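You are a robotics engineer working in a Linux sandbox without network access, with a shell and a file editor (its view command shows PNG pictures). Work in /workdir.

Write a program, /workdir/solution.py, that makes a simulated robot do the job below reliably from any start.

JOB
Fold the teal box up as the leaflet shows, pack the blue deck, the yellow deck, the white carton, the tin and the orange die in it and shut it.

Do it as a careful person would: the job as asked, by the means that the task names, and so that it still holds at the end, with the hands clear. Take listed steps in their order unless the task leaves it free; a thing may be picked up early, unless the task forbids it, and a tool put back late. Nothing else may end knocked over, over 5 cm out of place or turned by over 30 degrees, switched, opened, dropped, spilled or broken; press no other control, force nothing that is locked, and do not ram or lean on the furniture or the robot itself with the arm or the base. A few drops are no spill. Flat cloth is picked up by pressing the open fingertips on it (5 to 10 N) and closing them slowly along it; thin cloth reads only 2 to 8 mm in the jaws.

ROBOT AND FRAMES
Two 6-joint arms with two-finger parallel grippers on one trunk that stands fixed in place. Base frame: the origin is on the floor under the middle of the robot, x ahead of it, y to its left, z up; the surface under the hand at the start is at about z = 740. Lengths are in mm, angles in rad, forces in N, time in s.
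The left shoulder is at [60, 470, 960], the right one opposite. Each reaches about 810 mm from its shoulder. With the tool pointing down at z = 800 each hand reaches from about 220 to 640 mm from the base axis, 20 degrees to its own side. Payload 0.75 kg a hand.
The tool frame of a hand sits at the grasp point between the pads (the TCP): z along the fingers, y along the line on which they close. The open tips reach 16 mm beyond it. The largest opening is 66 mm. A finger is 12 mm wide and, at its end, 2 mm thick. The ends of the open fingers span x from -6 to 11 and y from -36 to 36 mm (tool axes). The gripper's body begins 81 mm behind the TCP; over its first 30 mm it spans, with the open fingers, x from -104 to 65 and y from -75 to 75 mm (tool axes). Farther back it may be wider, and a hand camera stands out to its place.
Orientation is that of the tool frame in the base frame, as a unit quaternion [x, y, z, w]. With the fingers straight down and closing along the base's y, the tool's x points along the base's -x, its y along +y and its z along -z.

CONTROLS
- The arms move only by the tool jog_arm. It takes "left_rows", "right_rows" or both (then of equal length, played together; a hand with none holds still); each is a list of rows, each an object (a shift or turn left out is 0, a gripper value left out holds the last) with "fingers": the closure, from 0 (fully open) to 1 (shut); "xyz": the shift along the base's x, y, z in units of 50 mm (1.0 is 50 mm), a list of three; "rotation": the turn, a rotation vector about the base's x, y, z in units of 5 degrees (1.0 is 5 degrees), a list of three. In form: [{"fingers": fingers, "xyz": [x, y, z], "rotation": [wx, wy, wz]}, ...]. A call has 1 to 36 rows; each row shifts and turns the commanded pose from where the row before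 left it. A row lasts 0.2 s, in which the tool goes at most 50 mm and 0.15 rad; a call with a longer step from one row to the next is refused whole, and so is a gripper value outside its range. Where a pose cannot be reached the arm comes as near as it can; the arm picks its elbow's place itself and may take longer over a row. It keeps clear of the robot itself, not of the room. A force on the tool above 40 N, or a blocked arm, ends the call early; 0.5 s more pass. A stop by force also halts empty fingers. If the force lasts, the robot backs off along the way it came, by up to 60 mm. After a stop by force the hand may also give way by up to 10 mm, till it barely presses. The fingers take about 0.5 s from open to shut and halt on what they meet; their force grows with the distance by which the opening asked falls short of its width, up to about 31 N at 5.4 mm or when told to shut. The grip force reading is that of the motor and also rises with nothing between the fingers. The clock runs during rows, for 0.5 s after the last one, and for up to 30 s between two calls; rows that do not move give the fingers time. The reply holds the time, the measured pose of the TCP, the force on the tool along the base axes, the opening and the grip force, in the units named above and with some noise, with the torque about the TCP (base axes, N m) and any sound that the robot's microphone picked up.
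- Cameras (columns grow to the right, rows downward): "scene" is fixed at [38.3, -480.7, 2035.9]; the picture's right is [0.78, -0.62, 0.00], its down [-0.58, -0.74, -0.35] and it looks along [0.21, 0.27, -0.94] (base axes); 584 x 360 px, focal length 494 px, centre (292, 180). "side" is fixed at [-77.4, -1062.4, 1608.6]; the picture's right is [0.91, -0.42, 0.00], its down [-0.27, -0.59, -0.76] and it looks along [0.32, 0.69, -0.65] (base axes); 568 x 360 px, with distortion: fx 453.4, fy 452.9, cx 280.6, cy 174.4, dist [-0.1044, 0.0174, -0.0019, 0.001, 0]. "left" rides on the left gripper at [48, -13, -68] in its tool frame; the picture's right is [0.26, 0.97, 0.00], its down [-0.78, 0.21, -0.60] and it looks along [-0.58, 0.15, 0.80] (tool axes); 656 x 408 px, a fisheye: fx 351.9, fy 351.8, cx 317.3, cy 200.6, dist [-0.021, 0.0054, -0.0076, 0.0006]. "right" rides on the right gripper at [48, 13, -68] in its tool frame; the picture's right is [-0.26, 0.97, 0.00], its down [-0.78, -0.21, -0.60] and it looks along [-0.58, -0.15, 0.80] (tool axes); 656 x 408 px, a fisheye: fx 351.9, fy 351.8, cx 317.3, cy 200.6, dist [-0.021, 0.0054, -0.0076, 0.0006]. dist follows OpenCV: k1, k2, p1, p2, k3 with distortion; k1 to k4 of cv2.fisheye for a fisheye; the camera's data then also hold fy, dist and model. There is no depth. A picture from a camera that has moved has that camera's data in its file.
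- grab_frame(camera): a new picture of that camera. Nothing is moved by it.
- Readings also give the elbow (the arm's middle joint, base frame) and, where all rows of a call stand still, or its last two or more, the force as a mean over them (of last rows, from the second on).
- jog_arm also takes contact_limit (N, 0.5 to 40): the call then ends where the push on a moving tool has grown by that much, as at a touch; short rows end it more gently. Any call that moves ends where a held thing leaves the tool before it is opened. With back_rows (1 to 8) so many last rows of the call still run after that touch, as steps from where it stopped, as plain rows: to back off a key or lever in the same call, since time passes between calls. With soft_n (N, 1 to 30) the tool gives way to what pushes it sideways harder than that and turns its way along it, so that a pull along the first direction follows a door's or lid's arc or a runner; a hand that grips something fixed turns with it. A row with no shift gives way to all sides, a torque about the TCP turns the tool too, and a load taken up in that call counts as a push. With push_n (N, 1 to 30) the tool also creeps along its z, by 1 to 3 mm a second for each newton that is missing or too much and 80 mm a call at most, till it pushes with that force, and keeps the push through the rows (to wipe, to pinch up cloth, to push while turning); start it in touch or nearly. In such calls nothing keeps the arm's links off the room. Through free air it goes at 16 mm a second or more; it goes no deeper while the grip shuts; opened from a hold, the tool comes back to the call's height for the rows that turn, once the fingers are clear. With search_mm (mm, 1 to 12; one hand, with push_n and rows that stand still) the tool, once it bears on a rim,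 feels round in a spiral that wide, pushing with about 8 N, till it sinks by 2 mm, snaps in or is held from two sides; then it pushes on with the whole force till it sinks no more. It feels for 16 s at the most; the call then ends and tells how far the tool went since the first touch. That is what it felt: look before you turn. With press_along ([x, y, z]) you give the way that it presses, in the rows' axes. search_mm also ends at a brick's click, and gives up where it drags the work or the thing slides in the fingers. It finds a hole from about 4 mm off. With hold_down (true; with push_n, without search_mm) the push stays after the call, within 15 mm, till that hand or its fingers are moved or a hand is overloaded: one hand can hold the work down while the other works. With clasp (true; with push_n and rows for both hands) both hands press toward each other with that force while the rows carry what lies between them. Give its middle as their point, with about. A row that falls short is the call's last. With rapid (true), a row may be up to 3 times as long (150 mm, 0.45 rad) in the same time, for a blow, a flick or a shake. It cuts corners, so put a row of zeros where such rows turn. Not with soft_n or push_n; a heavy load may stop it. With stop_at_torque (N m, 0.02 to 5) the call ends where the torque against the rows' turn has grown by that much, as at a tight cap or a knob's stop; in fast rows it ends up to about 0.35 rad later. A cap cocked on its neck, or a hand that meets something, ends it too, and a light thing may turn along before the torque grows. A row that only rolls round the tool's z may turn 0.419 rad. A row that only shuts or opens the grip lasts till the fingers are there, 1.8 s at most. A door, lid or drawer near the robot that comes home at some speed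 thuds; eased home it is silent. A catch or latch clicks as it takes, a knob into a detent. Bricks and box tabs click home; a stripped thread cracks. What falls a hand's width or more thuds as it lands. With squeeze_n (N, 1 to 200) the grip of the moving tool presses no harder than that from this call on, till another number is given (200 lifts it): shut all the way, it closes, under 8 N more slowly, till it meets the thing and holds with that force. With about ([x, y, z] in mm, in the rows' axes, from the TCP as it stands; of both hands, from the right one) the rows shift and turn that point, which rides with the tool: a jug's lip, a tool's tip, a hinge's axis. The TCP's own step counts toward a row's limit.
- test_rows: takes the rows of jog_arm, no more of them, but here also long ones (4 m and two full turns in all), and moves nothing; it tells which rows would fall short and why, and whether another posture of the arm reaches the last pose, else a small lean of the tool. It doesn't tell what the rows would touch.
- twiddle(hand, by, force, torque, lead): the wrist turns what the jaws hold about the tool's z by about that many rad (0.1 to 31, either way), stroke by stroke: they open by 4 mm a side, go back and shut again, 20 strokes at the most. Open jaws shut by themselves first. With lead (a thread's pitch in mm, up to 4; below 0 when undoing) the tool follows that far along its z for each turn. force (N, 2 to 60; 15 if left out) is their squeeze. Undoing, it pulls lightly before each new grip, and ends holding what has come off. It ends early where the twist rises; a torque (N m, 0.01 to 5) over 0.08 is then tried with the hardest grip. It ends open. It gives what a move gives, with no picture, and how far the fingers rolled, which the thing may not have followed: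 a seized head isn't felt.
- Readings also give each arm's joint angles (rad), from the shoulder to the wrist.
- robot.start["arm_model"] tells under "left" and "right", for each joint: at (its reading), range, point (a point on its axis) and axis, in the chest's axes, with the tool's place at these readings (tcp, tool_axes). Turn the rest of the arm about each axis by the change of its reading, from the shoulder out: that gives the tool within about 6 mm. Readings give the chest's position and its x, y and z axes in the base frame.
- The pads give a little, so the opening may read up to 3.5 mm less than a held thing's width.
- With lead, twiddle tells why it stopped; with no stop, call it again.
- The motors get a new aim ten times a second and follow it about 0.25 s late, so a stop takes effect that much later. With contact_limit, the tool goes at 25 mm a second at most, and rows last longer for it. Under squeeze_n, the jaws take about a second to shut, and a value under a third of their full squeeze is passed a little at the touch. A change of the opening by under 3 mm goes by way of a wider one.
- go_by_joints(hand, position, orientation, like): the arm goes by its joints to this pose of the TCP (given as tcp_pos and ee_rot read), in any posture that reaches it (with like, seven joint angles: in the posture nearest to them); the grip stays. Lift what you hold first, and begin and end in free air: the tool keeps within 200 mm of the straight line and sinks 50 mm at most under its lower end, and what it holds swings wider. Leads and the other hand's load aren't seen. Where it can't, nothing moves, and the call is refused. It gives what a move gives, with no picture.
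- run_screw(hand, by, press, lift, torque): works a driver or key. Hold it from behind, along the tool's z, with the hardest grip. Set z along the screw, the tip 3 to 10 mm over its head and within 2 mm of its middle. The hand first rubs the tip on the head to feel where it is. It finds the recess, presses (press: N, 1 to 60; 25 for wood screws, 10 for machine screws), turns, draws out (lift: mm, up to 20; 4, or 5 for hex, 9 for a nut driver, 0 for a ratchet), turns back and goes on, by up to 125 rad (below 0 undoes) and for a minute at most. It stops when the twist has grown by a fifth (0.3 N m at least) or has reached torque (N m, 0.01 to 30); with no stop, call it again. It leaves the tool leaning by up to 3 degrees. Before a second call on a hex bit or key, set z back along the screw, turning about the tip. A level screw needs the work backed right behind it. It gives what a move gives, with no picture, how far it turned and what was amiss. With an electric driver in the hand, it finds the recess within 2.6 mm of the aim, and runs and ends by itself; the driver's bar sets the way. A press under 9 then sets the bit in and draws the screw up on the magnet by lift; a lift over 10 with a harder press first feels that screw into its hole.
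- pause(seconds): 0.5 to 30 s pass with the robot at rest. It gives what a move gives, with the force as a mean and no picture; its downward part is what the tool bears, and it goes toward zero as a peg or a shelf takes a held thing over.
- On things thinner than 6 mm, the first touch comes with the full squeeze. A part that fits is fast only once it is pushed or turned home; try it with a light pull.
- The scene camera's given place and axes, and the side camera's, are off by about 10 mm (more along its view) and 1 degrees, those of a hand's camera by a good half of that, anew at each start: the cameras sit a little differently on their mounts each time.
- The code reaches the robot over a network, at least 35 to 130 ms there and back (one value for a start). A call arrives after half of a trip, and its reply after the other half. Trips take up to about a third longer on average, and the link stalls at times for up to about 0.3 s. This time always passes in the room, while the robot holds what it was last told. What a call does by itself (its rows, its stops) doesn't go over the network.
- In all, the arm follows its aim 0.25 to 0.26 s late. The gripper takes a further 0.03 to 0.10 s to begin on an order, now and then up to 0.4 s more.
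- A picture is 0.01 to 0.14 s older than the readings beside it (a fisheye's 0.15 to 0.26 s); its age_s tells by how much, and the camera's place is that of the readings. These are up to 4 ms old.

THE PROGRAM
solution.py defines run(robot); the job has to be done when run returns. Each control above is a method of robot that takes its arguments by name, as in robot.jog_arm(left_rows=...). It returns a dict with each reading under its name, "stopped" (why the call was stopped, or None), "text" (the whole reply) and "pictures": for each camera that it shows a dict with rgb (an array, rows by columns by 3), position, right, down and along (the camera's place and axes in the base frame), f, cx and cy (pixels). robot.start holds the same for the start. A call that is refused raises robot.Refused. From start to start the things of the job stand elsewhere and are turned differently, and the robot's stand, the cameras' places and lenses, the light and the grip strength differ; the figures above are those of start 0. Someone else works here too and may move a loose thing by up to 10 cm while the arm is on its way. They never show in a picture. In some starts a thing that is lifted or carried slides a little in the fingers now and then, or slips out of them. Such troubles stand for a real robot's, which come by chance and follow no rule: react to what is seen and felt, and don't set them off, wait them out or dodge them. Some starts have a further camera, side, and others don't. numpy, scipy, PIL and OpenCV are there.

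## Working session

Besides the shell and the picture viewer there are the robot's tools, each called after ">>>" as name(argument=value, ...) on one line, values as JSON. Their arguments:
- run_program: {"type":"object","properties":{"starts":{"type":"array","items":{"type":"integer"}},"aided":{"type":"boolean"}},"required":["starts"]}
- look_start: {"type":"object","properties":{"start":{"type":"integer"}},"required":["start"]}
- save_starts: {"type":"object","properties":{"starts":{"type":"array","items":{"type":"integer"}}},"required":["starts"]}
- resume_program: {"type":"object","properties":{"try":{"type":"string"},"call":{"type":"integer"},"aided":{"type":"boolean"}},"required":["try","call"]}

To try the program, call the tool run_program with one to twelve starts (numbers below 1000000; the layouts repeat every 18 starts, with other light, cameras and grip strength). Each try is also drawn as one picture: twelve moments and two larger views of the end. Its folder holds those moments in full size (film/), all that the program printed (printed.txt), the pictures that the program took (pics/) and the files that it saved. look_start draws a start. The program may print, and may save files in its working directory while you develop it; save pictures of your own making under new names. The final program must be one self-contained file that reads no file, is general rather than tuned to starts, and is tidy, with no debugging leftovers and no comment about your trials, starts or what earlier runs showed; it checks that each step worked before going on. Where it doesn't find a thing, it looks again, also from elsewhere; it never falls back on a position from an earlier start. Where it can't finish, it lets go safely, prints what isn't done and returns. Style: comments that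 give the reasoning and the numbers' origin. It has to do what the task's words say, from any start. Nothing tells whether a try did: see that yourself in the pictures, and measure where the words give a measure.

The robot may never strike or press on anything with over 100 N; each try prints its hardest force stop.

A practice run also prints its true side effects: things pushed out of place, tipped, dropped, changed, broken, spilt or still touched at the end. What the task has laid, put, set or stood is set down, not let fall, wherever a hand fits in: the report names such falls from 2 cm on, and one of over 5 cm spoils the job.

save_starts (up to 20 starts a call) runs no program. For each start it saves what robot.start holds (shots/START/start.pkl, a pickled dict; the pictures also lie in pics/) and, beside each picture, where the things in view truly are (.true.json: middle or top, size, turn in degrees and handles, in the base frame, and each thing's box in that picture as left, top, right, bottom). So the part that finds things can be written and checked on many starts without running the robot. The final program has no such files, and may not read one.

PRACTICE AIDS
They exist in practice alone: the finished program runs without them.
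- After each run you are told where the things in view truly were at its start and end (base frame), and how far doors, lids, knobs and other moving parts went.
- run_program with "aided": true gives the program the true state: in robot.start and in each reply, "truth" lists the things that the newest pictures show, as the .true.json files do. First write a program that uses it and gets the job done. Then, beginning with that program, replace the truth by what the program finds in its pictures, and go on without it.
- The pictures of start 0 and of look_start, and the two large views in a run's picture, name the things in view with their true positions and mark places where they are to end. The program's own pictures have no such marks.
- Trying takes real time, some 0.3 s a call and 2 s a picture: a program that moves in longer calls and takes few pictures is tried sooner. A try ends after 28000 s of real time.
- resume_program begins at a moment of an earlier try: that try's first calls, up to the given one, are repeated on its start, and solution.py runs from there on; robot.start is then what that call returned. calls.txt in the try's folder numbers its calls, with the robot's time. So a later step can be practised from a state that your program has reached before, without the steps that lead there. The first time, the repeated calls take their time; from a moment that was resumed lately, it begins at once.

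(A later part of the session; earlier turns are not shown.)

```bash
cd /workdir; for s in 401 333 610; do echo "--- $s"; sed -n '/== pack/,$p' runs/074_start$s/trace.txt | grep -v "held thing" | cut -c1-150 | head -22; done
```

```text
--- 401
<oran 0.65 2,26,0 e0,1,1 > == pack 424 t=1174
[426l -31,84,75 o66 SEE 0.92/1098 dz-2 e-1,-6,0 | 354,-107,-1 ]
[431l -31,76,47 o0 F-1,3,24 | 354,-107,-1 ]
[435r -28,-80,43 o0 F-3,-5,4 | 354,-107,-1 B=81 L=3 ]
[439l -33,145,123 o66 SEE 0.86/883 dz-0 e0,-9,0 be+-7 | 355,-97,-2 B=91 be+=94 L=33 ]
[448l -33,40,90 o40 F0,1,4 | 359,-101,-2 B=83 P=52 L=69 be-=89 ]
[452l -28,42,68 o37 F-1,5,3 | 362,-119,-2 B=87 P=-18 L=79 ]
[455l -29,58,48 o42 F1,-1,11 | 363,-117,-2 B=90 P=-50 L=88 ]
[460l -48,127,222 o66 SEE 0.68/1121 dz-3 e6,-5,1 w-+5 P+71 w++7 | 361,-118,-2 B=49 be+=88 P=-2 L=50 ]
[463l -26,79,80 o66 SEE 0.63/875 dz-3 e0,-6,0 w-+5 | 361,-118,-2 ]
[467l -31,77,47 o0 F-2,1,23 | 361,-118,-2 ]
  !! 470 row 19 (right): force on tool passed its limit at 46 N (readings are f
[472r -26,-83,58 o0 F1,0,0 | 363,-117,-1 B=60 L=63 be-=93 ]
[476l -31,154,116 o66 SEE 0.73/835 dz1 e0,-7,-1 B+10 w-+5 P+70 L-16 | 363,-117,-1 B=81 ]
[486l -37,43,84 o38 F-2,5,5 | 359,-122,1 B=87 P=-108 L=96 be-=89 ]
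[489l -36,30,72 o38 F-1,2,7 | 359,-121,1 P=-131 ]
[492l -38,37,68 o40 F1,-9,21 | 359,-120,2 P=-118 ]
[497l -41,105,218 o66 BLIND 0.47/704 dz-2 e1,-46,4 P+120 L-17 w++7 | 355,-77,-8 B=51 P=-60 L=57 ]
[500l -28,83,224 o66 SEE 0.91/1316 dz-1 e5,4,0 P+115 L-22 w++7 | 355,-77,-8 ]
[510l -37,112,216 o66 SEE 0.78/1008 dz-2 e6,-5,1 P+114 L-23 | 346,-99,0 ]
[512l -25,81,82 o66 SEE 0.63/837 dz-3 e0,-6,0 P+114 | 346,-99,0 ]
[519l -31,77,47 o0 F-5,6,24 | 346,-99,0 ]
--- 333
<oran 0.82 2,25,3 e2,-5,2 > == pack 359 t=1044
[361l -35,83,76 o66 SEE 0.75/761 dz0 e8,-9,0 P-11 | 344,-55,0 ]
[365l -31,76,49 o0 F-2,3,26 | 344,-55,0 ]
[369r -27,-76,45 o0 F-4,-4,7 | 344,-55,0 I=94 T=84 B=90 ]
[373l -34,142,120 o66 SEE 0.96/781 dz-0 e10,-9,0 T-9 | 347,-43,0 T=92 L=36 ]
[379l -33,44,88 o38 F-1,2,2 | 346,-56,2 I=88 P=92 L=71 ]
[382l -32,40,65 o38 F-3,7,2 | 346,-58,2 L=82 B=86 ]
[385l -32,39,69 o42 F-1,-2,23 | 347,-58,2 P=87 ]
[390l -8,64,246 o66 SEE 0.91/1301 dz-2 e3,-4,-1 I+9 T-9 | 345,-48,0 ]
[395r -27,-77,46 o0 F-3,-5,7 | 346,-44,0 ]
[398l -33,141,115 o66 SEE 0.67/627 dz-3 e3,-11,2 T-9 P+31 L+29 B+13 | 348,-30,-3 P=56 L=56 B=78 ]
[405l -32,52,46 o38 F-4,15,1 | 348,-50,0 B=91 ]
[408l -28,49,55 o36 F-2,11,-2 | 352,-39,1 P=96 L=38 ]
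  !! 410 row 6 (right): force on tool passed its limit at 44 N (readings are fr
[411l -16,64,69 o41 F0,2,5 | 363,-35,0 P=90 L=62 be-=88 B=65 ]
[416l -27,71,241 o66 SEE 0.91/1752 dz-2 e1,-5,-1 I+8 T-8 w++6 | 360,-39,1 P=62 L=48 B=51 ]
[419l -37,80,75 o66 SEE 0.92/1251 dz0 e9,-6,1 I+8 T-8 | 360,-39,1 ]
[424l -30,75,49 o0 F-7,10,28 | 360,-39,1 ]
  !! 427 row 19 (right): force on tool passed its limit at 40 N (readings are f
[429r -23,-82,63 o0 F2,0,0 | 363,-39,2 L=62 be-=92 B=64 ]
[433l -33,153,119 o66 SEE 0.92/940 dz2 e9,-7,0 T-8 L-7 B+7 | 363,-39,2 B=84 ]
[439l -31,47,85 o38 F0,3,2 | 364,-39,2 P=107 L=73 ]
--- 610
<oran 0.80 5,24,2 e1,-1,2 > == pack 387 t=1111
[389l -26,80,77 o66 SEE 0.79/985 dz-2 e5,-4,2 P-9 | 345,-91,-2 ]
[396l -28,77,48 o0 F1,-1,24 | 345,-91,-2 ]
[400r -26,-78,43 o0 F-3,-4,6 | 345,-90,-2 B=89 ]
[404l -35,144,118 o66 SEE 0.82/733 dz-2 e6,-7,1 T-6 P-9 be+-7 | 346,-77,0 T=88 L=36 be+=94 ]
[411l -34,48,82 o39 F-1,5,3 | 346,-88,2 I=90 B=85 P=81 L=80 ]
[414l -32,43,62 o39 F-2,6,2 | 348,-91,1 P=90 L=83 ]
[417l -33,58,39 o43 F1,-2,4 | 348,-91,1 P=85 L=95 ]
[422l -37,134,231 o66 SEE 0.90/1190 dz-2 e6,-6,2 T-6 I+6 | 348,-90,1 be+=90 ]
== shut 422 t=1191
== finish 424 t=1202
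```

```bash
cd /workdir; wc -l src/*.py; grep -n "def " src/h_job.py
```

```text
   129 src/a_base.py
   220 src/b_arm.py
   136 src/c_rig.py
    96 src/d_box.py
   368 src/e_see.py
   205 src/f_watch.py
   248 src/g_fold.py
   699 src/h_job.py
  2101 total
8:    def release(self):
16:    def withdraw(self):
29:    def attempt(self, step, creases):
45:    def shove(self, hand, start, end, z):
57:    def make_room(self):
65:    def put_board_back(self):
79:    def blank_y(self):
82:    def slide(self, x, y):
84:        def way():
85:            def ways():
103:    def lay_out(self):
108:    def lever_cut(self, s):
109:        def ways():
118:    def lever(self, s, firm):
136:    def roll_wall(self, s, place):
140:        def arc(grip, angles, opening=0.0, box=None):
156:    def side_wall(self, s, place):
171:    def side_walls(self):
176:    def roll_ear(self, s, end, latched):
180:        def pose(side, angle, up=low, opening=0.0, step=5.0):
196:    def square(self, x):
203:    def ear(self, s, end, least, latched=False):
216:    def ears(self):
224:    def take_hold(self, hand, spots, place, later=lambda grip: []):
241:    def hold_side(self, *places):
246:    def hold_front(self, *place):
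252:    def front_place(self):
255:    def front_cut(self, x=-55, lean=0):
258:    def raise_front(self):
263:        def outer(u, z, tilt=-40, opening=OPEN, step=5, lean=0):
287:    def roll_over(self):
290:        def inner(u, z, tilt, opening, down=0, inward=0, step=4):
318:    def check_front(self):
326:    def pin(self, along=(0.25, -0.4, -1), look=False):
328:        def way():
344:    def front_wall(self):
367:    def back_ears(self):
377:    def stand_off(self, hand):
383:    def survey_lid(self, x=0):
387:    def lift_lid(self):
390:        def outer(u, z, tilt=-48, step=8):
404:    def hold_for_lid(self):
410:    def raise_lid(self):
418:    def roll_wing(self, s):
423:        def pose(side, slant, angles, out=0.0, opening=0.0, step=5.0):
438:    def crease_wing(self, s, spot):
443:        def pose(side, tilt, span, ask=None, back=0.0, gap=0.0, step=3.0, out=0.0):
450:        def span(tilt):
470:    def wings(self):
482:    def roll_flap(self):
485:        def pose(side, low, angle, back=0.0, opening=0.0):
499:    def flap(self):
507:    def set_down(self):
518:    def carrying(self, thing, hand, lean, yaw, y, slide):
524:        def pose(place, yaw, opening=None, step=20.0, push=0):
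533:    def transfer(self, thing):
543:    def stow(self, thing):
563:        def holds():
583:    def stowed(self, thing, within):
587:    def pack(self):
598:    def tuck(self):
605:        def behind(u, z, opening=0.0, tilt=-48, step=8, inward=0):
620:        def on_flap(gape, angle, gap=0.0, inward=0, push=0, step=4, opening=38):
629:        def both(poses, inward):
652:    def gape(self):
656:    def check_lid(self):
661:    def press_lid(self):
668:    def shut(self):
678:    def finish(self):
```

```bash
cd /workdir; cat src/h_job.py | sed -n 1,110p
```

```text
class Job(Watch):
    """The steps of the leaflet, the packing and the shutting."""

    grip = load = board_home = None

    def release(self):
        """Sets the box down, if a hand still holds it, and lets go of it."""
        grip, self.grip = self.grip, None
        if grip:
            if grip.holds:
                self.rig.move(grip.hand, [grip.pose()])
            let_go(self.rig, grip.hand, 75, 44)

    def withdraw(self):
        """Sets down what is held, and takes both hands off the work."""
        if self.load:
            hand, self.load = self.load, None
            arm = self.rig.arms[hand]
            with suppress(Failed):
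                self.rig.move(hand, [Pose((*arm.p[:2], TABLE + 10), arm.R, step=4)], loaded=True, contact_limit=8)
        for hand, arm in self.rig.arms.items():
            if arm.p[2] < TABLE + 220 and not (self.grip and self.grip.hand == hand):
                back_off(self.rig, hand)
        with suppress(Failed):
            self.release()

    def attempt(self, step, creases):
        """Does a step. Where it fails, the hands let go, the box is measured afresh with the
        creases that the step works on in doubt, and the step goes on from what is seen."""
        for tries in range(3):
            try:
                if tries and creases:
                    self.stand_off("left")
                    self.expect({name: (self.box.angle[name], 25) for name in creases})
                    self.survey("right", (0, -60, 30), (40, 15))
                return step()
            except (Failed, self.rig.robot.Refused) as trouble:
                dbg('RETRY', trouble, '\n')
                reason = trouble
                self.withdraw()
        raise Failed(reason)

    def shove(self, hand, start, end, z):
        """Pushes something away from the hand's side with both open fingertips, from their
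        leading edge at start to end."""
        ahead = -SIDE[hand] * EY
        ways = [[Pose(vec(*p, TABLE + z + up + TIP_HALF * sind(lean)) - TIP_HALF * ahead, tool(sind(lean) * ahead - cosd(lean) * EZ, k * EX), OPEN,
                      -6 * EZ * (z + up == 0), step)
                 for p, up, step in ((start, 70, 30), (start, 6, 12), (start, 0, 2), (end, 0, 6), (end - 15 * ahead[:2], 4, 8), (end - 15 * ahead[:2], 70, 20))]
                for lean in (15, 25, 35, 45) for k in (1, -1)]
        way = first(self.rig.arms[hand], ((w, w) for w in ways))
        self.go(hand, way[:2], within=1.5)
        self.rig.move(hand, way[2:])

    def make_room(self):
        for _ in range(3):
            if self.board_edge < -15:
                middle = self.board.mean(0)
                self.board_home = middle if self.board_home is None else self.board_home
                self.shove("right", vec(middle[0], self.board_edge - 20), vec(middle[0] - 10, 32), 0)
                self.map_table()

    def put_board_back(self):
        for _ in range(0 if self.board_home is None else 3):
            self.map_board()
            shift = self.board_home - self.board.mean(0)
            if np.linalg.norm(shift) < 25:
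                return
            front = self.box.at(0, END_Y)[:2]
            if front[1] > self.board_edge + shift[1] - 10:
                self.shove("left", front + (0, 20), vec(front[0], self.board_edge + shift[1] - 20), 22)
                self.box = self.box.moved(self.box.x, self.board_edge + shift[1] - 20 - END_Y, self.box.yaw)
                self.survey("left")
            far = self.board[np.argsort(self.board[:, 1])[2:]].mean(0)
            self.shove("left", far + (0, 20), far + shift, 0)

    def blank_y(self):
        return min(self.board_edge - 215, -175)

    def slide(self, x, y):
        """Drags the flat blank under the open fingertips."""
        def way():
            def ways():
                for lean in (0, 15, 25, 35):
                    for outward, camera in (((1, 0), (0, -1)), ((0, 1), (-1, 0))):
                        far = vec(x, y) + 12 * unit(vec(x, y) - self.box.place[:2])
                        start, end = (Section(box, 0, -40, outward, camera, lean) for box in (self.box, self.box.moved(*far, self.box.yaw)))
                        poses = [start.pose(0, 70, 0, OPEN, step=30), start.pose(0, 10, 0, OPEN, step=12),
                                 start.pose(0, CARD, 0, OPEN, push=12, step=1.5), end.pose(0, CARD, 0, OPEN, push=12, step=6)]
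                        yield poses, poses
            return first(self.right, ways())
        self.approach("right", lambda: way()[0])
        poses = way()
        self.rig.go("right", poses[:2], within=2)
        self.rig.move("right", poses[2:3], rest=2)
        self.rig.move("right", poses[3:], rest=3)
        let_go(self.rig, "right", 70)
        self.box = self.box.moved(x, y, self.box.yaw)
        self.survey("right")

    def lay_out(self):
        for _ in range(3):
            if np.linalg.norm((self.box.at(SIDE_X, 0) - self.right.shoulder)[:2]) > 520:
                self.slide(368, min(self.box.y, self.blank_y() - 5))

    def lever_cut(self, s):
        def ways():
            for lean in (0, 12, 20):
```

```bash
cd /workdir; sed -n 320,699p src/h_job.py
```

```text
        self.rig.move("left", [cut.pose(-3.5, 60, -8, 36, step=15), cut.pose(0, 100, -15, OPEN, step=15)])
        self.expect({"front": (89, 8), "top": (83, 8), "inner": (96, 8), "front ear1": (87, 3), "front ear-1": (88, 3),
                     "side1": (89, 3), "side-1": (89, 2)}, {"front": 48, "top": 54, "inner": 60, "side1": 83})
        if not self.see("left"):
            self.survey("left")

    def pin(self, along=(0.25, -0.4, -1), look=False):
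        """The left fingertips press on the top of the front wall, which is 7 mm wide."""
        def way():
            ways = [[Pose(self.box.at(-30, 78, z), self.box.R @ tool(along, (k, 0, 0)), opening, (0, 0, -push), step)
                     for z, opening, push, step in ((80, OPEN * look, 0, 30), (50, 0, 0, 8), (45, 0, 22, 1.5))] for k in (1, -1)]
            return first(self.left, ((w, w) for w in ways))
        for _ in range(3):
            if look:
                self.approach("left", lambda: way()[0])
            self.go("left", way()[:2], within=2)
            self.rig.move("left", way()[2:], rest=3)
            self.note("left")
            if self.box.local(self.left.p)[2] > 33:
                return
            back_off(self.rig, "left")
            look = True
        raise Failed("the fingertips slide off the front wall")

    def front_wall(self):
        rig, clicks, pressed = self.rig, self.rig.clicks, False
        for _ in range(8):
            if self.box.angle["front"] < 22:
                self.release()
                self.raise_front()
            elif not self.grip:
                self.hold_side(self.front_place()).hold(push=20)
                self.survey("left", (0, 60, 20), (10, 3))
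            elif self.box.angle["front"] < 75:
                self.roll_over()
                pressed = False
            else:
                self.pin()
                if rig.clicks >= clicks + 2 or pressed:
                    self.release()
                    self.expect({"front": (89.5, 0.3), "top": (83, 0.3), "inner": (96, 0.3), "front ear1": (89.5, 0.3),
                                 "front ear-1": (89.5, 0.3), "side1": (90.5, 1), "side-1": (89.5, 1)})
                    return self.survey("right", (0, -30, 20), (6, 2))
                self.check_front()
                pressed = True
        raise Failed("the front wall would not roll over")

    def back_ears(self):
        if not self.left.push.any():
            self.hold_front(*self.front_place())
            self.release()
            self.pin(look=True)
            self.survey("right", (0, -30, 20), (10, 3))
        for s in (-1, 1):
            self.ear(s, -1, 85, True)
        let_go(self.rig, "left", 40, 0)

    def stand_off(self, hand):
        """Takes a hand away from over the box, to its own side."""
        s = SIDE[hand]
        if s * self.box.local(self.rig.arms[hand].p)[1] < 220:
            self.go(hand, [Pose(self.box.at(-20, s * 260, 230), self.box.R @ tool((0, -0.55 * s, -1), (0, 1, 0)), OPEN)])

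    def survey_lid(self, x=0):
        self.grip.renew()
        self.survey("right", (x, -150, 70), (5, 2))

    def lift_lid(self):
        rig, grip = self.rig, self.grip

        def outer(u, z, tilt=-48, step=8):
            return Section(self.box, -35, -END_Y, (0, -1), (-1, 0)).pose(u, z, tilt, OPEN, 1, step=step)
        self.approach("right", lambda: outer(243, 90, step=30))
        grip.hold(32)
        rig.go("right", [outer(243, 70, step=30), outer(243, 18, step=12)], within=2.5)
        rig.move("right", [outer(230, 7, step=5), outer(208, 7, step=5)])
        grip.hold(push=20, step=3)
        rig.move("right", [outer(208 * cosd(a), 208 * sind(a), np.interp(a, (20, 90), (-48, -25))) for a in (10, 20, 30, 40)])
        rig.move("right", [outer(170 * cosd(a), 170 * sind(a), -35) for a in (55, 70, 85, 100, 105)], rest=15)
        self.note("right")
        rig.move("right", [outer(170 * cosd(a), 170 * sind(a), -35) for a in (90, 70, 50)] + [outer(150, 140, -35), outer(190, 230, -35, 20)])
        self.expect({"back": (34, 15), "lid": (13, 8), "flap": (0, 3), "wing1": (0, 2), "wing-1": (0, 2)})
        self.survey_lid()

    def hold_for_lid(self):
        if not self.grip:
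            self.hold_front(405, min(self.board_edge - 115, -100), 0)
            if self.box.angle["back"] > 22:
                self.survey_lid()

    def raise_lid(self):
        self.hold_for_lid()
        for _ in range(3):
            if self.box.angle["back"] <= 22:
                self.lift_lid()
        if self.box.angle["back"] <= 22:
            raise Failed("the back wall would not come up")

    def roll_wing(self, s):
        rig, name = self.rig, f"wing{s}"
        back, lid = self.box.angle["back"], self.box.angle["lid"]
        way = [(self.box.angle[name], back, lid), (35, (back + 70) / 2, lid), (70, 72, 12), (95, 87, 5), (130, 66, 8), (100, 55, 10), (68, 47, 11)]

        def pose(side, slant, angles, out=0.0, opening=0.0, step=5.0):
            along = vec(-s * sind(slant), cosd(slant))
            return self.box.bent(dict(zip((name, "back", "lid"), angles))).holding(
                name, *(vec(s * (WING_X + 22), LID_Y - 113) - out * along), along, side, opening, step)
        k = first(self.right, (((side, slant), [pose(side, slant, way[0], 50)] + [pose(side, slant, w) for w in way])
                               for slant in (20, 14, 8, 0, -8) for side in (1, -1)))
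        self.go("right", [pose(*k, way[0], 50, 56, 30), pose(*k, way[0], 0, 56, 12)], within=2)
        rig.move("right", [pose(*k, way[0])], rest=3, squeeze_n=200)
        rig.move("right", [pose(*k, w) for w in way[1:4]], rest=10)
        rig.move("right", [pose(*k, way[4], step=3)], rest=15)
        self.note("right")
        rig.move("right", [pose(*k, w) for w in way[5:]] + [pose(*k, way[-1], 0, 30)] * 2 + [pose(*k, way[-1], 60, 30, 15)])
        self.expect({name: (55, 22), "back": (38, 5), "lid": (11, 4), "flap": (0, 4)})
        self.survey_lid(s * 40)

    def crease_wing(self, s, spot):
        rig, name = self.rig, f"wing{s}"
        R, t = self.box.frames()["lid"]
        rest = self.box.angle[name]

        def pose(side, tilt, span, ask=None, back=0.0, gap=0.0, step=3.0, out=0.0):
            across, outward = R @ vec(s * sind(tilt), 0, cosd(tilt)), R @ vec(s * cosd(tilt), 0, -sind(tilt))
            along = cosd(11) * R[:, 1] - sind(11) * outward
            corner = R @ vec(s * (WING_X - 33), LID_Y - 105 - back, -CARD / 2) + t
            return Pose(corner + (TIP_HALF + out) * outward + (span / 2 - gap) * across, tool(along, side * across),
                        span if ask is None else ask, step=step)

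        def span(tilt):
            # The wing's edge stays on the same spot of the pad, so far from its inboard side.
            return 33 * sind(tilt) + np.sqrt(36 ** 2 - (33 * cosd(tilt) - spot) ** 2) + CARD / 2
        edge = vec(33 + 36 * cosd(rest), 36 * sind(rest))
        start = np.degrees(np.arctan2(*edge) - np.arcsin(spot / np.linalg.norm(edge)))
        tilts = np.linspace(start, 0, 6)
        gap = (OPEN - span(start)) / 2
        ways = {k: [pose(k, start, OPEN, None, b, gap - 3, step, 10) for b, step in ((100, 30), (0, 12))] for k in (1, -1)}
        side = first(self.right, ((k, way + [pose(k, a, 40) for a in tilts]) for k, way in ways.items()))
        self.go("right", ways[side], within=2)
        rig.move("right", [pose(side, start, OPEN, gap=gap), pose(side, start, span(start), 14)], rest=4, squeeze_n=14)
        dbg('crease', spot, '%.0f/%.0f' % (self.right.opening, span(start)))
        rig.move("right", [pose(side, a, span(a), 14) for a in tilts[1:]])
        dbg('%.0f/%.0f' % (self.right.opening, span(0)))
        rig.move("right", [pose(side, 0, 15, 14)], rest=10, squeeze_n=200)
        self.note("right")
        rig.move("right", [pose(side, 0, 56, gap=5), pose(side, 0, 56, None, 100, 5, 15)])
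        self.expect({name: (85, 12), "back": (self.box.angle["back"], 4), "lid": (self.box.angle["lid"], 4)})
        self.survey_lid(s * 40)

    def wings(self):
        self.hold_for_lid()
        for s in (1, -1):
            for shift in (0, 0, -2, 2, -3.5, 3.5):
                angle = self.box.angle[f"wing{s}"]
                if angle < 55:
                    self.roll_wing(s)
                elif angle < 82:
                    self.crease_wing(s, 8.5 + 1.7 * s + shift)
            if self.box.angle[f"wing{s}"] < 77:
                raise Failed("a wing of the lid would not stay folded")

    def roll_flap(self):
        rig, box = self.rig, self.box

        def pose(side, low, angle, back=0.0, opening=0.0):
            bent = box.bent({"back": box.angle["back"] - low, "flap": angle})
            return bent.holding("flap", 0, FLAP_Y - 12 - back, (0, 1), side, opening, 6)
        low, now = box.angle["back"] + box.angle["lid"] - 30, box.angle["flap"]
        way = [(0, now), (low / 2, max(now, 30)), (low, 70), (low, 105)]
        side = first(self.right, ((k, [pose(k, *w) for w in way]) for k in (1, -1)))
        self.go("right", [pose(side, 0, now, 60, 50), pose(side, 0, now, 0, 50)], within=2)
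        rig.move("right", [pose(side, 0, now)], rest=3, squeeze_n=200)
        rig.move("right", [pose(side, *w) for w in way], rest=10)
        self.note("right")
        rig.move("right", [pose(side, low, 65), pose(side, 0, 58), *[pose(side, 0, 58, 0, 30)] * 2, pose(side, 0, 58, 60, 30)])
        self.expect({"flap": (45, 20), "back": (32, 5), "lid": (13, 4)})
        self.survey_lid()

    def flap(self):
        self.hold_for_lid()
        for _ in range(3):
            self.roll_flap()
            if self.box.angle["flap"] > 42:
                return
        raise Failed("the tuck flap would not stay folded")

    def set_down(self):
        """Sets the open box beside the board, where both hands reach into it, unless it is there."""
        place = max(350, self.table_edge + 60), min(self.board_edge - 102, -60), 0
        for _ in range(3):
            if not self.grip and (self.box.off(Box(*place)) < 35 or self.gape < 45):
                return
            self.hold_front(*place)
            self.release()
            self.survey("left", moved=(10, 3))
        raise Failed("the box can't be set beside the board")

    def carrying(self, thing, hand, lean, yaw, y, slide):
        """Poses that take a thing from its place to y in the line of its slot."""
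        box, x, side = self.box, thing.slot[0], SIDE[hand]
        R = tool(-EZ, side * EX) @ turn(EY, -lean)
        held = vec(0, side * min(lean, thing.size[1] - 25) / 3, thing.size[2] - 13) + 6 * R[:, 2] * [1, 1, 0]

        def pose(place, yaw, opening=None, step=20.0, push=0):
            return Pose(place + turn(EZ, yaw) @ held, turn(EZ, yaw) @ R, opening, -push * EZ, step)
        over = vec(*thing.foot[:2], TABLE + WALL + 12)
        return [pose(over + 15 * EZ, yaw, OPEN), pose(thing.foot, yaw, min(thing.size[0] + 22, OPEN), 10),
                pose(over, yaw, step=12), pose(box.at(x, y + slide, WALL + 12), box.yaw),
                pose(box.at(x, y + slide, CARD + 3), box.yaw, step=8),
                pose(box.at(x, y, CARD + 2), box.yaw, step=4), pose(box.at(x, y, CARD), box.yaw, step=2, push=3),
                pose(box.at(x, y, WALL + 22), box.yaw, OPEN)]

    def transfer(self, thing):
        """A hand and its way of taking a thing to its slot, or else to the front half of the box,
        which both hands reach. It leans about the line on which it closes."""
        for y, slide in ((thing.slot[1], thing.slide), (22, 0)):
            for margin, lean, (hand, side) in product((0.06, 0.02), (0, 12, 20, 26, 31, 36), SIDE.items()):
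                for yaw in sorted(thing.yaws(), key=lambda a: abs(wrap(a - self.box.yaw - 25 * side))):
                    if self.rig.arms[hand].reaches(self.carrying(thing, hand, lean, yaw, y, slide), margin):
                        return hand, lean, yaw, y, slide
        raise Failed(f"no hand can take the {thing.name} to the box")

    def stow(self, thing):
        rig, plan = self.rig, self.transfer(thing)
        hand, before = plan[0], thing.foot
        arm = rig.arms[hand]
        self.stand_off("right" if hand == "left" else "left")
        self.go(hand, self.carrying(thing, *plan)[:1])
        self.sight = Sight(rig.look(hand))
        if not self.locate(thing, 130):
            self.stand_off("right")
            return self.hunt(thing)
        plan = self.transfer(thing)
        take = self.carrying(thing, *plan)[1]
        if self.stowed(thing, 9) or plan[0] != hand or np.linalg.norm(thing.foot - before) > 15 or np.linalg.norm(log_rot(take.R @ arm.R.T)) > 0.35:
            return
        dbg(*plan[:2])
        rig.go(hand, [Pose(take.p + up * EZ, take.R, take.opening, step=step) for up, step in ((50, 30), (30, 10))], within=2)
        rig.move(hand, [take])
        rig.move(hand, [Pose(take.p, take.R, 0)], rest=3, squeeze_n=200)
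        dbg('w%.0f' % arm.opening)

        def holds():
            return abs(arm.opening - thing.size[0] + 2) < 6 or 'MOCK' in globals()
        self.load = hand
        if holds():
            rig.move(hand, self.carrying(thing, *plan)[2:4], loaded=True)
        if holds():
            arm.settle()
            self.see(hand)
            way = self.carrying(thing, *plan)
            rig.move(hand, way[3:-1], loaded=True, rest=2)
            thing.foot, thing.yaw = self.box.at(thing.slot[0], plan[3], CARD), self.box.yaw
        self.load = None
        p, R, wide = arm.p, arm.R, min(arm.opening + 8, OPEN)
        top = arm.fk(arm.raised(arm.true_q, TABLE + 90))[0]
        rig.move(hand, [Pose(p, R, wide, step=2)] * 3 + [Pose((p + top) / 2, R, step=10), Pose(top, R, OPEN)])
        self.see(hand)
        if not self.locate(thing, 130, expected=True):
            self.stand_off("right")
            self.hunt(thing)

    def stowed(self, thing, within):
        return (np.abs(self.box.local(thing.foot)[:2] - thing.slot).max() < within
                and (thing.round or abs(wrap(thing.yaw - self.box.yaw, thing.period)) < 2 * within))

    def pack(self):
        for thing in self.things:
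            for _ in range(8):
                if not thing.packed:
                    self.set_down()
                    self.stow(thing)
                    thing.packed = self.stowed(thing, 9)
            thing.packed = thing.packed or self.stowed(thing, 15)
            if not thing.packed:
                raise Failed(f"the {thing.name} is not in its place in the box")

    def tuck(self):
        rig, left, right = self.rig, self.left, self.right
        self.stand_off("right")
        if self.gape > 45:
            self.pin((0.2, -0.8, -1), look=True)
        back = Section(self.box, -30, -END_Y, (0, -1), (-1, 0))

        def behind(u, z, opening=0.0, tilt=-48, step=8, inward=0):
            return back.pose(u, z, tilt, opening, -1, step=step, inward=inward)
        self.go("right", [behind(215, 170, step=30), behind(205, 70, step=20)])
        rig.move("right", [behind(150 * cosd(a), 150 * sind(a)) for a in (25, 40, 55, 70, 88)])
        rig.move("right", [behind(8, 90, 0, -45), behind(0, 44, 0, -45, 5), behind(-2, 40, 0, -45, 2, 3)])
        self.note("right")
        rig.move("right", [behind(-3, 55, 56, -45, 2, 3), behind(-18, 61, 60, -45, 3, 3), behind(-40, 72, 60, -45, 3)])
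        front = self.front_cut(-30, 8)
        if self.gape > 45:
            rig.move("left", [Pose(left.p + 5 * EZ, left.R, step=4), front.pose(45, 80, -42, 0, step=15)])
        rig.move("left", [front.pose(70, 120, -50, OPEN, step=15)])
        self.expect({"back": (91, 1), "lid": (max(52, 89 - self.gape), 8), "flap": (self.box.angle["flap"], 6)}, {"lid": 80})
        self.see("left", (3, 1))
        front = self.front_cut(-30, 8)

        def on_flap(gape, angle, gap=0.0, inward=0, push=0, step=4, opening=38):
            """The lower fingertip on the flap's outer face, with the lid open by gape."""
            edge = vec(-2 * END_Y, WALL + CARD / 2) + 153 * vec(cosd(gape), sind(gape))
            down = vec(cosd(gape - angle), sind(gape - angle))
            u, z = edge + 24 * down + (gap + CARD / 2) * vec(-down[1], down[0])
            return front.pose(u, z, -42, opening, 1, push=push, inward=inward, step=step)
        gape, rest = self.gape, self.box.angle["flap"]
        rig.go("left", [on_flap(gape, rest, 35, step=20), on_flap(gape, rest, 8, step=10)], within=2)

        def both(poses, inward):
            rig.play({"left": left.plan(poses), "right": right.plan([behind(-40, 72, 60, -45, inward=inward)])})
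        both([on_flap(gape, rest, -1, 2, 2)], 2)
        both([on_flap(gape - 2, rest + 15, 0, 7, 5, 2)], 7)
        both([on_flap(min(gape, 28), 92, 0, 11, 4, 3)], 11)
        both([on_flap(min(gape, 19), 112, 0, 14, 3, 3)], 14)
        self.note("left")
        both([on_flap(14, 112, 0, 14, 2, 2)], 14)
        both([front.pose(-17, 52, -22, 38, 1, push=4, inward=11, step=2)], 11)
        self.note("left")
        if front.tip(left, 1)[1] < 72:
            both([front.pose(-11, 50, -8, 38, 1, push=6, inward=4, step=2)], 5)
            both([front.pose(-4, 51, 0, 42, 1, push=5, step=2), front.pose(-4, 45, 0, 42, 1, push=8, step=1)], 3)
            self.note("left")
            rig.move("right", [behind(-25, 90, 60, -45), behind(60, 170, 60, -35, 20)])
            rig.move("left", [front.pose(-4, 60, 0, 42, 1)])
        else:
            rig.move("left", [on_flap(30, 90, 10, opening=OPEN), on_flap(gape, rest, 35, step=10, opening=OPEN)])
            rig.move("right", [behind(-25, 90, 60, -45), behind(60, 170, 60, -35, 20)])
        rig.move("left", [front.pose(50, 130, -30, OPEN, step=15)], rest=10)
        self.check_lid()

    @property
    def gape(self):
        """How far the lid stands open, in degrees."""
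        return 180 - self.box.angle["back"] - self.box.angle["lid"]

    def check_lid(self):
        self.expect({"back": (88, 6), "lid": (88, 14), "flap": (87, 8), "wing1": (93, 3), "wing-1": (93, 3)},
                    {"back": 58, "lid": 50, "flap": 68})
        self.survey("left", moved=(6, 2))

    def press_lid(self):
        front = self.front_cut(-30, 8)
        self.go("left", [front.pose(-22, z, -10, 0, step=s) for z, s in ((120, 30), (88, 10))], within=3)
        self.rig.move("left", [front.pose(-18, 46, -10, 0, push=10, step=3)], rest=3, contact_limit=16)
        self.rig.move("left", [front.pose(-18, 110, -10, OPEN, step=15)], rest=10)
        self.check_lid()

    def shut(self):
        for _ in range(4):
            if self.gape > 7.5 or self.box.angle["flap"] < 70:
                self.set_down()
                self.tuck()
            elif self.gape > 3:
                self.press_lid()
        if self.gape > 5:
            raise Failed("the lid would not stay shut")

    def finish(self):
        self.put_board_back()
        self.park("left")
        self.park("right")


SIDES, LID = ("side1", "side-1"), ("back", "lid", "flap")
EARS = [f"{end} ear{s}" for end in ("front", "back") for s in (1, -1)]
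# Each step, the creases that it works on, and what it does in words.
STEPS = [(Job.calibrate, (), "find the blank"),
         (Job.make_room, (), "make room for the blank"),
         (Job.side_walls, SIDES, "fold the side walls up"),
         (Job.ears, EARS, "fold the ears in"),
         (Job.front_wall, ("front", "top", "inner"), "roll the front wall over"),
         (Job.back_ears, EARS[2:], "set the back ears square"),
         (Job.raise_lid, LID, "raise the back wall and the lid"),
         (Job.wings, (*LID, "wing1", "wing-1"), "fold the lid's wings"),
         (Job.flap, LID, "fold the tuck flap"),
         (Job.set_down, LID, "set the box beside the board"),
         (Job.pack, LID, "pack the things"),
         (Job.shut, LID, "shut the lid"),
         (Job.finish, (), "put the board back and take the hands away")]
```

```bash
cd /workdir; cat src/f_watch.py
```

```text
# ---------------------------------------------------------------- keeping track

class Thing:
    """One of the things to pack. It is gripped across its size[0]."""

    def __init__(self, name, size, period, slot, slide, colour):
        self.name, self.size, self.period, self.slot, self.slide = name, vec(*size), period, slot, slide
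        self.colour = colour
        self.foot, self.yaw, self.packed = None, 0.0, False

    @property
    def round(self):
        return self.period < 90

    def yaws(self):
        return self.yaw + np.arange(0, 360, self.period)

    def corners(self, foot, yaw):
        if not self.round:
            return block(foot[:2], self.size, yaw, foot[2])
        return np.array([foot + vec(cosd(a) / 2, sind(a) / 2, z) * self.size for a in range(0, 360, 15) for z in (0, 1)])


def things():
    return [Thing("blue deck", (53, 73, 19), 180, (36, -36), 14, lambda g, b: [(b > 0.22) & (b - 0.45 * g > 0.13) & (g > 0.1)]),
            Thing("yellow deck", (53, 73, 19), 180, (-36, -36), 14, lambda g, b: [(b < pale) & (g > -0.27) for pale in (-0.5, -0.38)]),
            Thing("white carton", (42, 56, 26), 180, (47, 31), 6, lambda g, b: [(abs(g - 0.02) < 0.19) & (abs(b - 0.04) < 0.19)]),
            Thing("tin", (47, 47, 24), 30, (-45, 29), 8, lambda g, b: [(g > 0.15) & (b < pale) for pale in (-0.2, -0.1)]),
            Thing("orange die", (25, 25, 25), 90, (2, 26), 6, lambda g, b: [(g < -0.35) & (b < -0.33), (g < -0.08) & (b < -0.1)])]


SIDE = {"left": 1, "right": -1}
# Fingertips (from the blank's middle), the fingers' direction and their closing line.
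STANCES = {"left": [((0, 170, 170), (0, -0.45, -1), (1, 0, 0)), ((-60, 130, 150), (0.4, -0.5, -1), (0, 1, 0)),
                    ((30, 150, 200), (0.4, -0.7, -1), (0.5, 1, 0)), ((-70, 120, 130), (0.15, -0.75, -1), (0, 1, 0))],
           "right": [((0, -60, 150), (-0.5, 0, -1), (0, 1, 0)), ((-40, 0, 130), (0, -0.4, -1), (-1, 0.3, 0)),
                     ((60, -20, 130), (0.1, -0.3, -1), (-1, 0, 0)), ((0, -120, 150), (0, 0.1, -1), (-1, 0, 0)),
                     ((-60, -170, 130), (0, 0.7, -1), (0, 1, 0))]}


class Watch:
    """What the robot knows about the box and the table, and its ways of finding it out."""

    def __init__(self, rig):
        self.rig, self.left, self.right = rig, rig.arms["left"], rig.arms["right"]
        self.box, self.doubt = Box(400, -170, 0), dict.fromkeys(CREASES, 0.3)
        self.things = things()
        self.otherwise = self.sight = self.board = self.board_edge = self.table_edge = None

    def go(self, hand, poses, within=None):
        """Travels over the walls, and with the right hand also over the raised lid."""
        high = hand == "right" and self.box.angle["back"] > 10
        self.rig.travel(hand, poses, 230 if high else 80, within)

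    def park(self, hand):
        pose = Pose((300, 580 * SIDE[hand], 980), tool(-EZ, EY), OPEN)
        if np.linalg.norm(self.rig.arms[hand].p - pose.p) > 30:
            self.go(hand, [pose])

    def spread(self, shift, yaw, height=2.5, lean=0.5):
        return np.r_[shift, shift, yaw, height, lean, lean, [self.doubt[name] for name in CREASES]]

    def calibrate(self):
        """Both hands look at the flat blank from several sides."""
        self.park("right")
        self.park("left")
        for _ in range(3):
            scene = Sight(self.rig.look("scene"))
            self.box = self.box.moved(*search_box(scene, self.box, range(-180, 180, 4))[0])
            sightings, worst = [], np.inf
            for hand, arm in self.rig.arms.items():
                for at, along, across in STANCES[hand]:
                    p = vec(self.box.x, self.box.y, TABLE) + at
                    poses = [Pose(p + s * (arm.shoulder - p), tool(along, across), OPEN) for s in np.arange(0, 0.4, 0.04)]
                    for pose in [pose for pose in poses if arm.reaches([pose], 0.08)][:1]:
                        self.go(hand, [pose])
                        new = all(s.arm is not arm for s in sightings)
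                        fit = BoxFit(Sight(self.rig.look(hand)), self.box, self.spread(*((25, 5, 12, 3) if new else (10, 3, 8, 2)))).solve()
                        if fit.good:
                            sightings.append(Sighting(arm, fit))
                            place, worst = calibrate_joints([self.left, self.right], sightings, self.box.place)
                            self.box = self.box.moved(*place)
                self.park(hand)
            dbg('cal', len(sightings), '%.1f' % worst)
            if worst < 12 and all(sum(s.arm is arm for s in sightings) > 2 for arm in self.rig.arms.values()):
                self.align_scene()
                return self.map_table()
        raise Failed("the blank can't be seen well")

    def align_scene(self):
        """Sets the scene camera right by the blank."""
        view = self.rig.look("scene")
        fit = BoxFit(Sight(view), self.box, self.spread(20, 2, 0.1, 0.01)).solve()
        if fit.good:
            seen = fit.box(fit.x)
            self.rig.scene_shift = np.r_[0, 0, np.radians(self.box.yaw - seen.yaw), self.box.at(*seen.local(view.pos)) - view.pos]
        dbg('scene %.2f' % fit.share)

    def map_board(self):
        self.park("right")
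        self.park("left")
        self.sight = Sight(self.rig.look("scene"))
        self.board = find_board(self.sight)
        self.board_edge = self.board[:, 1].min()
        dbg('board', self.board.mean(0), '%.0f' % self.board_edge)

    def map_table(self):
        """Finds the board, the things on it and the table's edge."""
        self.map_board()
        self.table_edge = table_edge(self.sight)
        for thing in self.things:
            thing.foot = np.r_[self.board.mean(0), TABLE + BOARD]
            self.locate(thing, 170)
        dbg('edge', self.table_edge)

    def expect(self, bent, otherwise=None):
        """Notes what a step should have done to the creases, as name -> (angle, doubt), and
        the angles to which they spring back where it has failed."""
        self.box = self.box.bent({name: angle for name, (angle, _) in bent.items()})
        self.doubt.update({name: doubt for name, (_, doubt) in bent.items()})
        self.otherwise = otherwise

    def see(self, hand, moved=(4, 1.5), hints=()):
        """Measures the box from where the hand is, given by how much it may have shifted and
        turned. Tells whether the picture showed it, with all creases that were in doubt."""
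        self.sight = Sight(self.rig.look(hand))
        boxes = [self.box] + ([self.box.bent(self.otherwise)] if self.otherwise else [])
        fit = self.fit = max((BoxFit(self.sight, box, self.spread(*moved)).solve(hints) for box in boxes), key=lambda f: f.worth)
        if not fit.good or fit.doubt[6:].max() > 9:
            return False
        self.box, self.otherwise = fit.box(fit.x), None
        self.doubt = {name: min(self.doubt[name], max(doubt, 2.5), 5) for name, doubt in zip(CREASES, fit.doubt[6:])}
        return True

    def viewpoints(self, hand, target, distance):
        """Poses that put the target just beyond the fingertips in the hand's picture."""
        arm = self.rig.arms[hand]
        for swing, lean in ((0, 20), (0, 35), (50, 25), (-50, 25), (0, 50), (50, 45), (-50, 45)):
            away = unit((target - arm.shoulder) * [1, 1, 0])
            ray = sind(lean) * away - cosd(lean) * EZ
            R = tool(ray, turn(EZ, 90 + swing) @ away) @ turn(EY, 17)
            pose = Pose(target - distance * ray - R @ arm.camera_at, R, OPEN)
            if arm.reaches([pose], 0.08):
                yield pose

    def survey(self, hand, target=(0, 0, 20), moved=(20, 8)):
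        """Measures the box from high up; failing that, from elsewhere, and with the scene camera's help."""
        hints = []
        for k in range(5):
            around = self.box.moved(*hints[0]) if hints else self.box
            poses = list(self.viewpoints(hand, around.at(*target), 330))
            if poses:
                self.go(hand, [poses[k % len(poses)]])
            if self.see(hand, moved, hints):
                return
            moved = 40, 15
            hints = [search_box(Sight(self.rig.look("scene")), self.box, self.box.yaw + np.arange(-48, 49, 4))[0]]
        raise Failed("the box can't be seen well")

    def approach(self, hand, hover, target=(0, 0, 20)):
        """Goes to the pose hover() over the work and measures the box from there: what the hand
        sees itself is free of its arm's errors. Starts again where the box had been moved."""
        for _ in range(3):
            self.go(hand, [hover()])
            before = self.box
            if not self.see(hand, (6, 2.5)):
                self.survey(hand, target)
                self.go(hand, [hover()])
            if self.box.off(before) < 20:
                return

    def ground(self, place):
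        """The height of what a thing at this place stands on."""
        if np.all(np.abs(self.box.local([*place[:2], 0])[:2]) < (SIDE_X, END_Y)):
            return TABLE + CARD
        return TABLE + BOARD * (cv2.pointPolygonTest(self.board, tuple(place[:2]), True) > -3)

    def locate(self, thing, reach, expected=False):
        """Looks for a thing in the last picture, so far round its last place. Where it has just
        been set down, a weaker match will do."""
        place, share = search_thing(self.sight, thing, thing.foot, reach, self.table_edge)
        foot = np.r_[place[:2], self.ground(place)]
        if foot[2] != thing.foot[2]:
            place, share = search_thing(self.sight, thing, foot, 20, self.table_edge)
        self.share = share
        found = share > (0.33 if expected and np.linalg.norm(foot - thing.foot) < 12 else 0.5)
        if found:
            thing.foot, thing.yaw = np.r_[place[:2], foot[2]], place[2]
        return found

    def hunt(self, thing):
        """Looks for a thing from high up: at its last place, in the box, and round the board."""
        middle = self.board.mean(0)
        for place in (thing.foot[:2], self.box.place[:2], *(self.board + middle) / 2, *(1.4 * self.board - 0.4 * middle)):
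            for pose in list(self.viewpoints("left", np.r_[place, TABLE], 330))[:1]:
                self.go("left", [pose])
                self.sight = Sight(self.rig.look("left"))
                if self.locate(thing, 400):
                    return
        self.park("left")
        self.sight = Sight(self.rig.look("scene"))
        if not self.locate(thing, 500):
            raise Failed(f"the {thing.name} can't be found")
```

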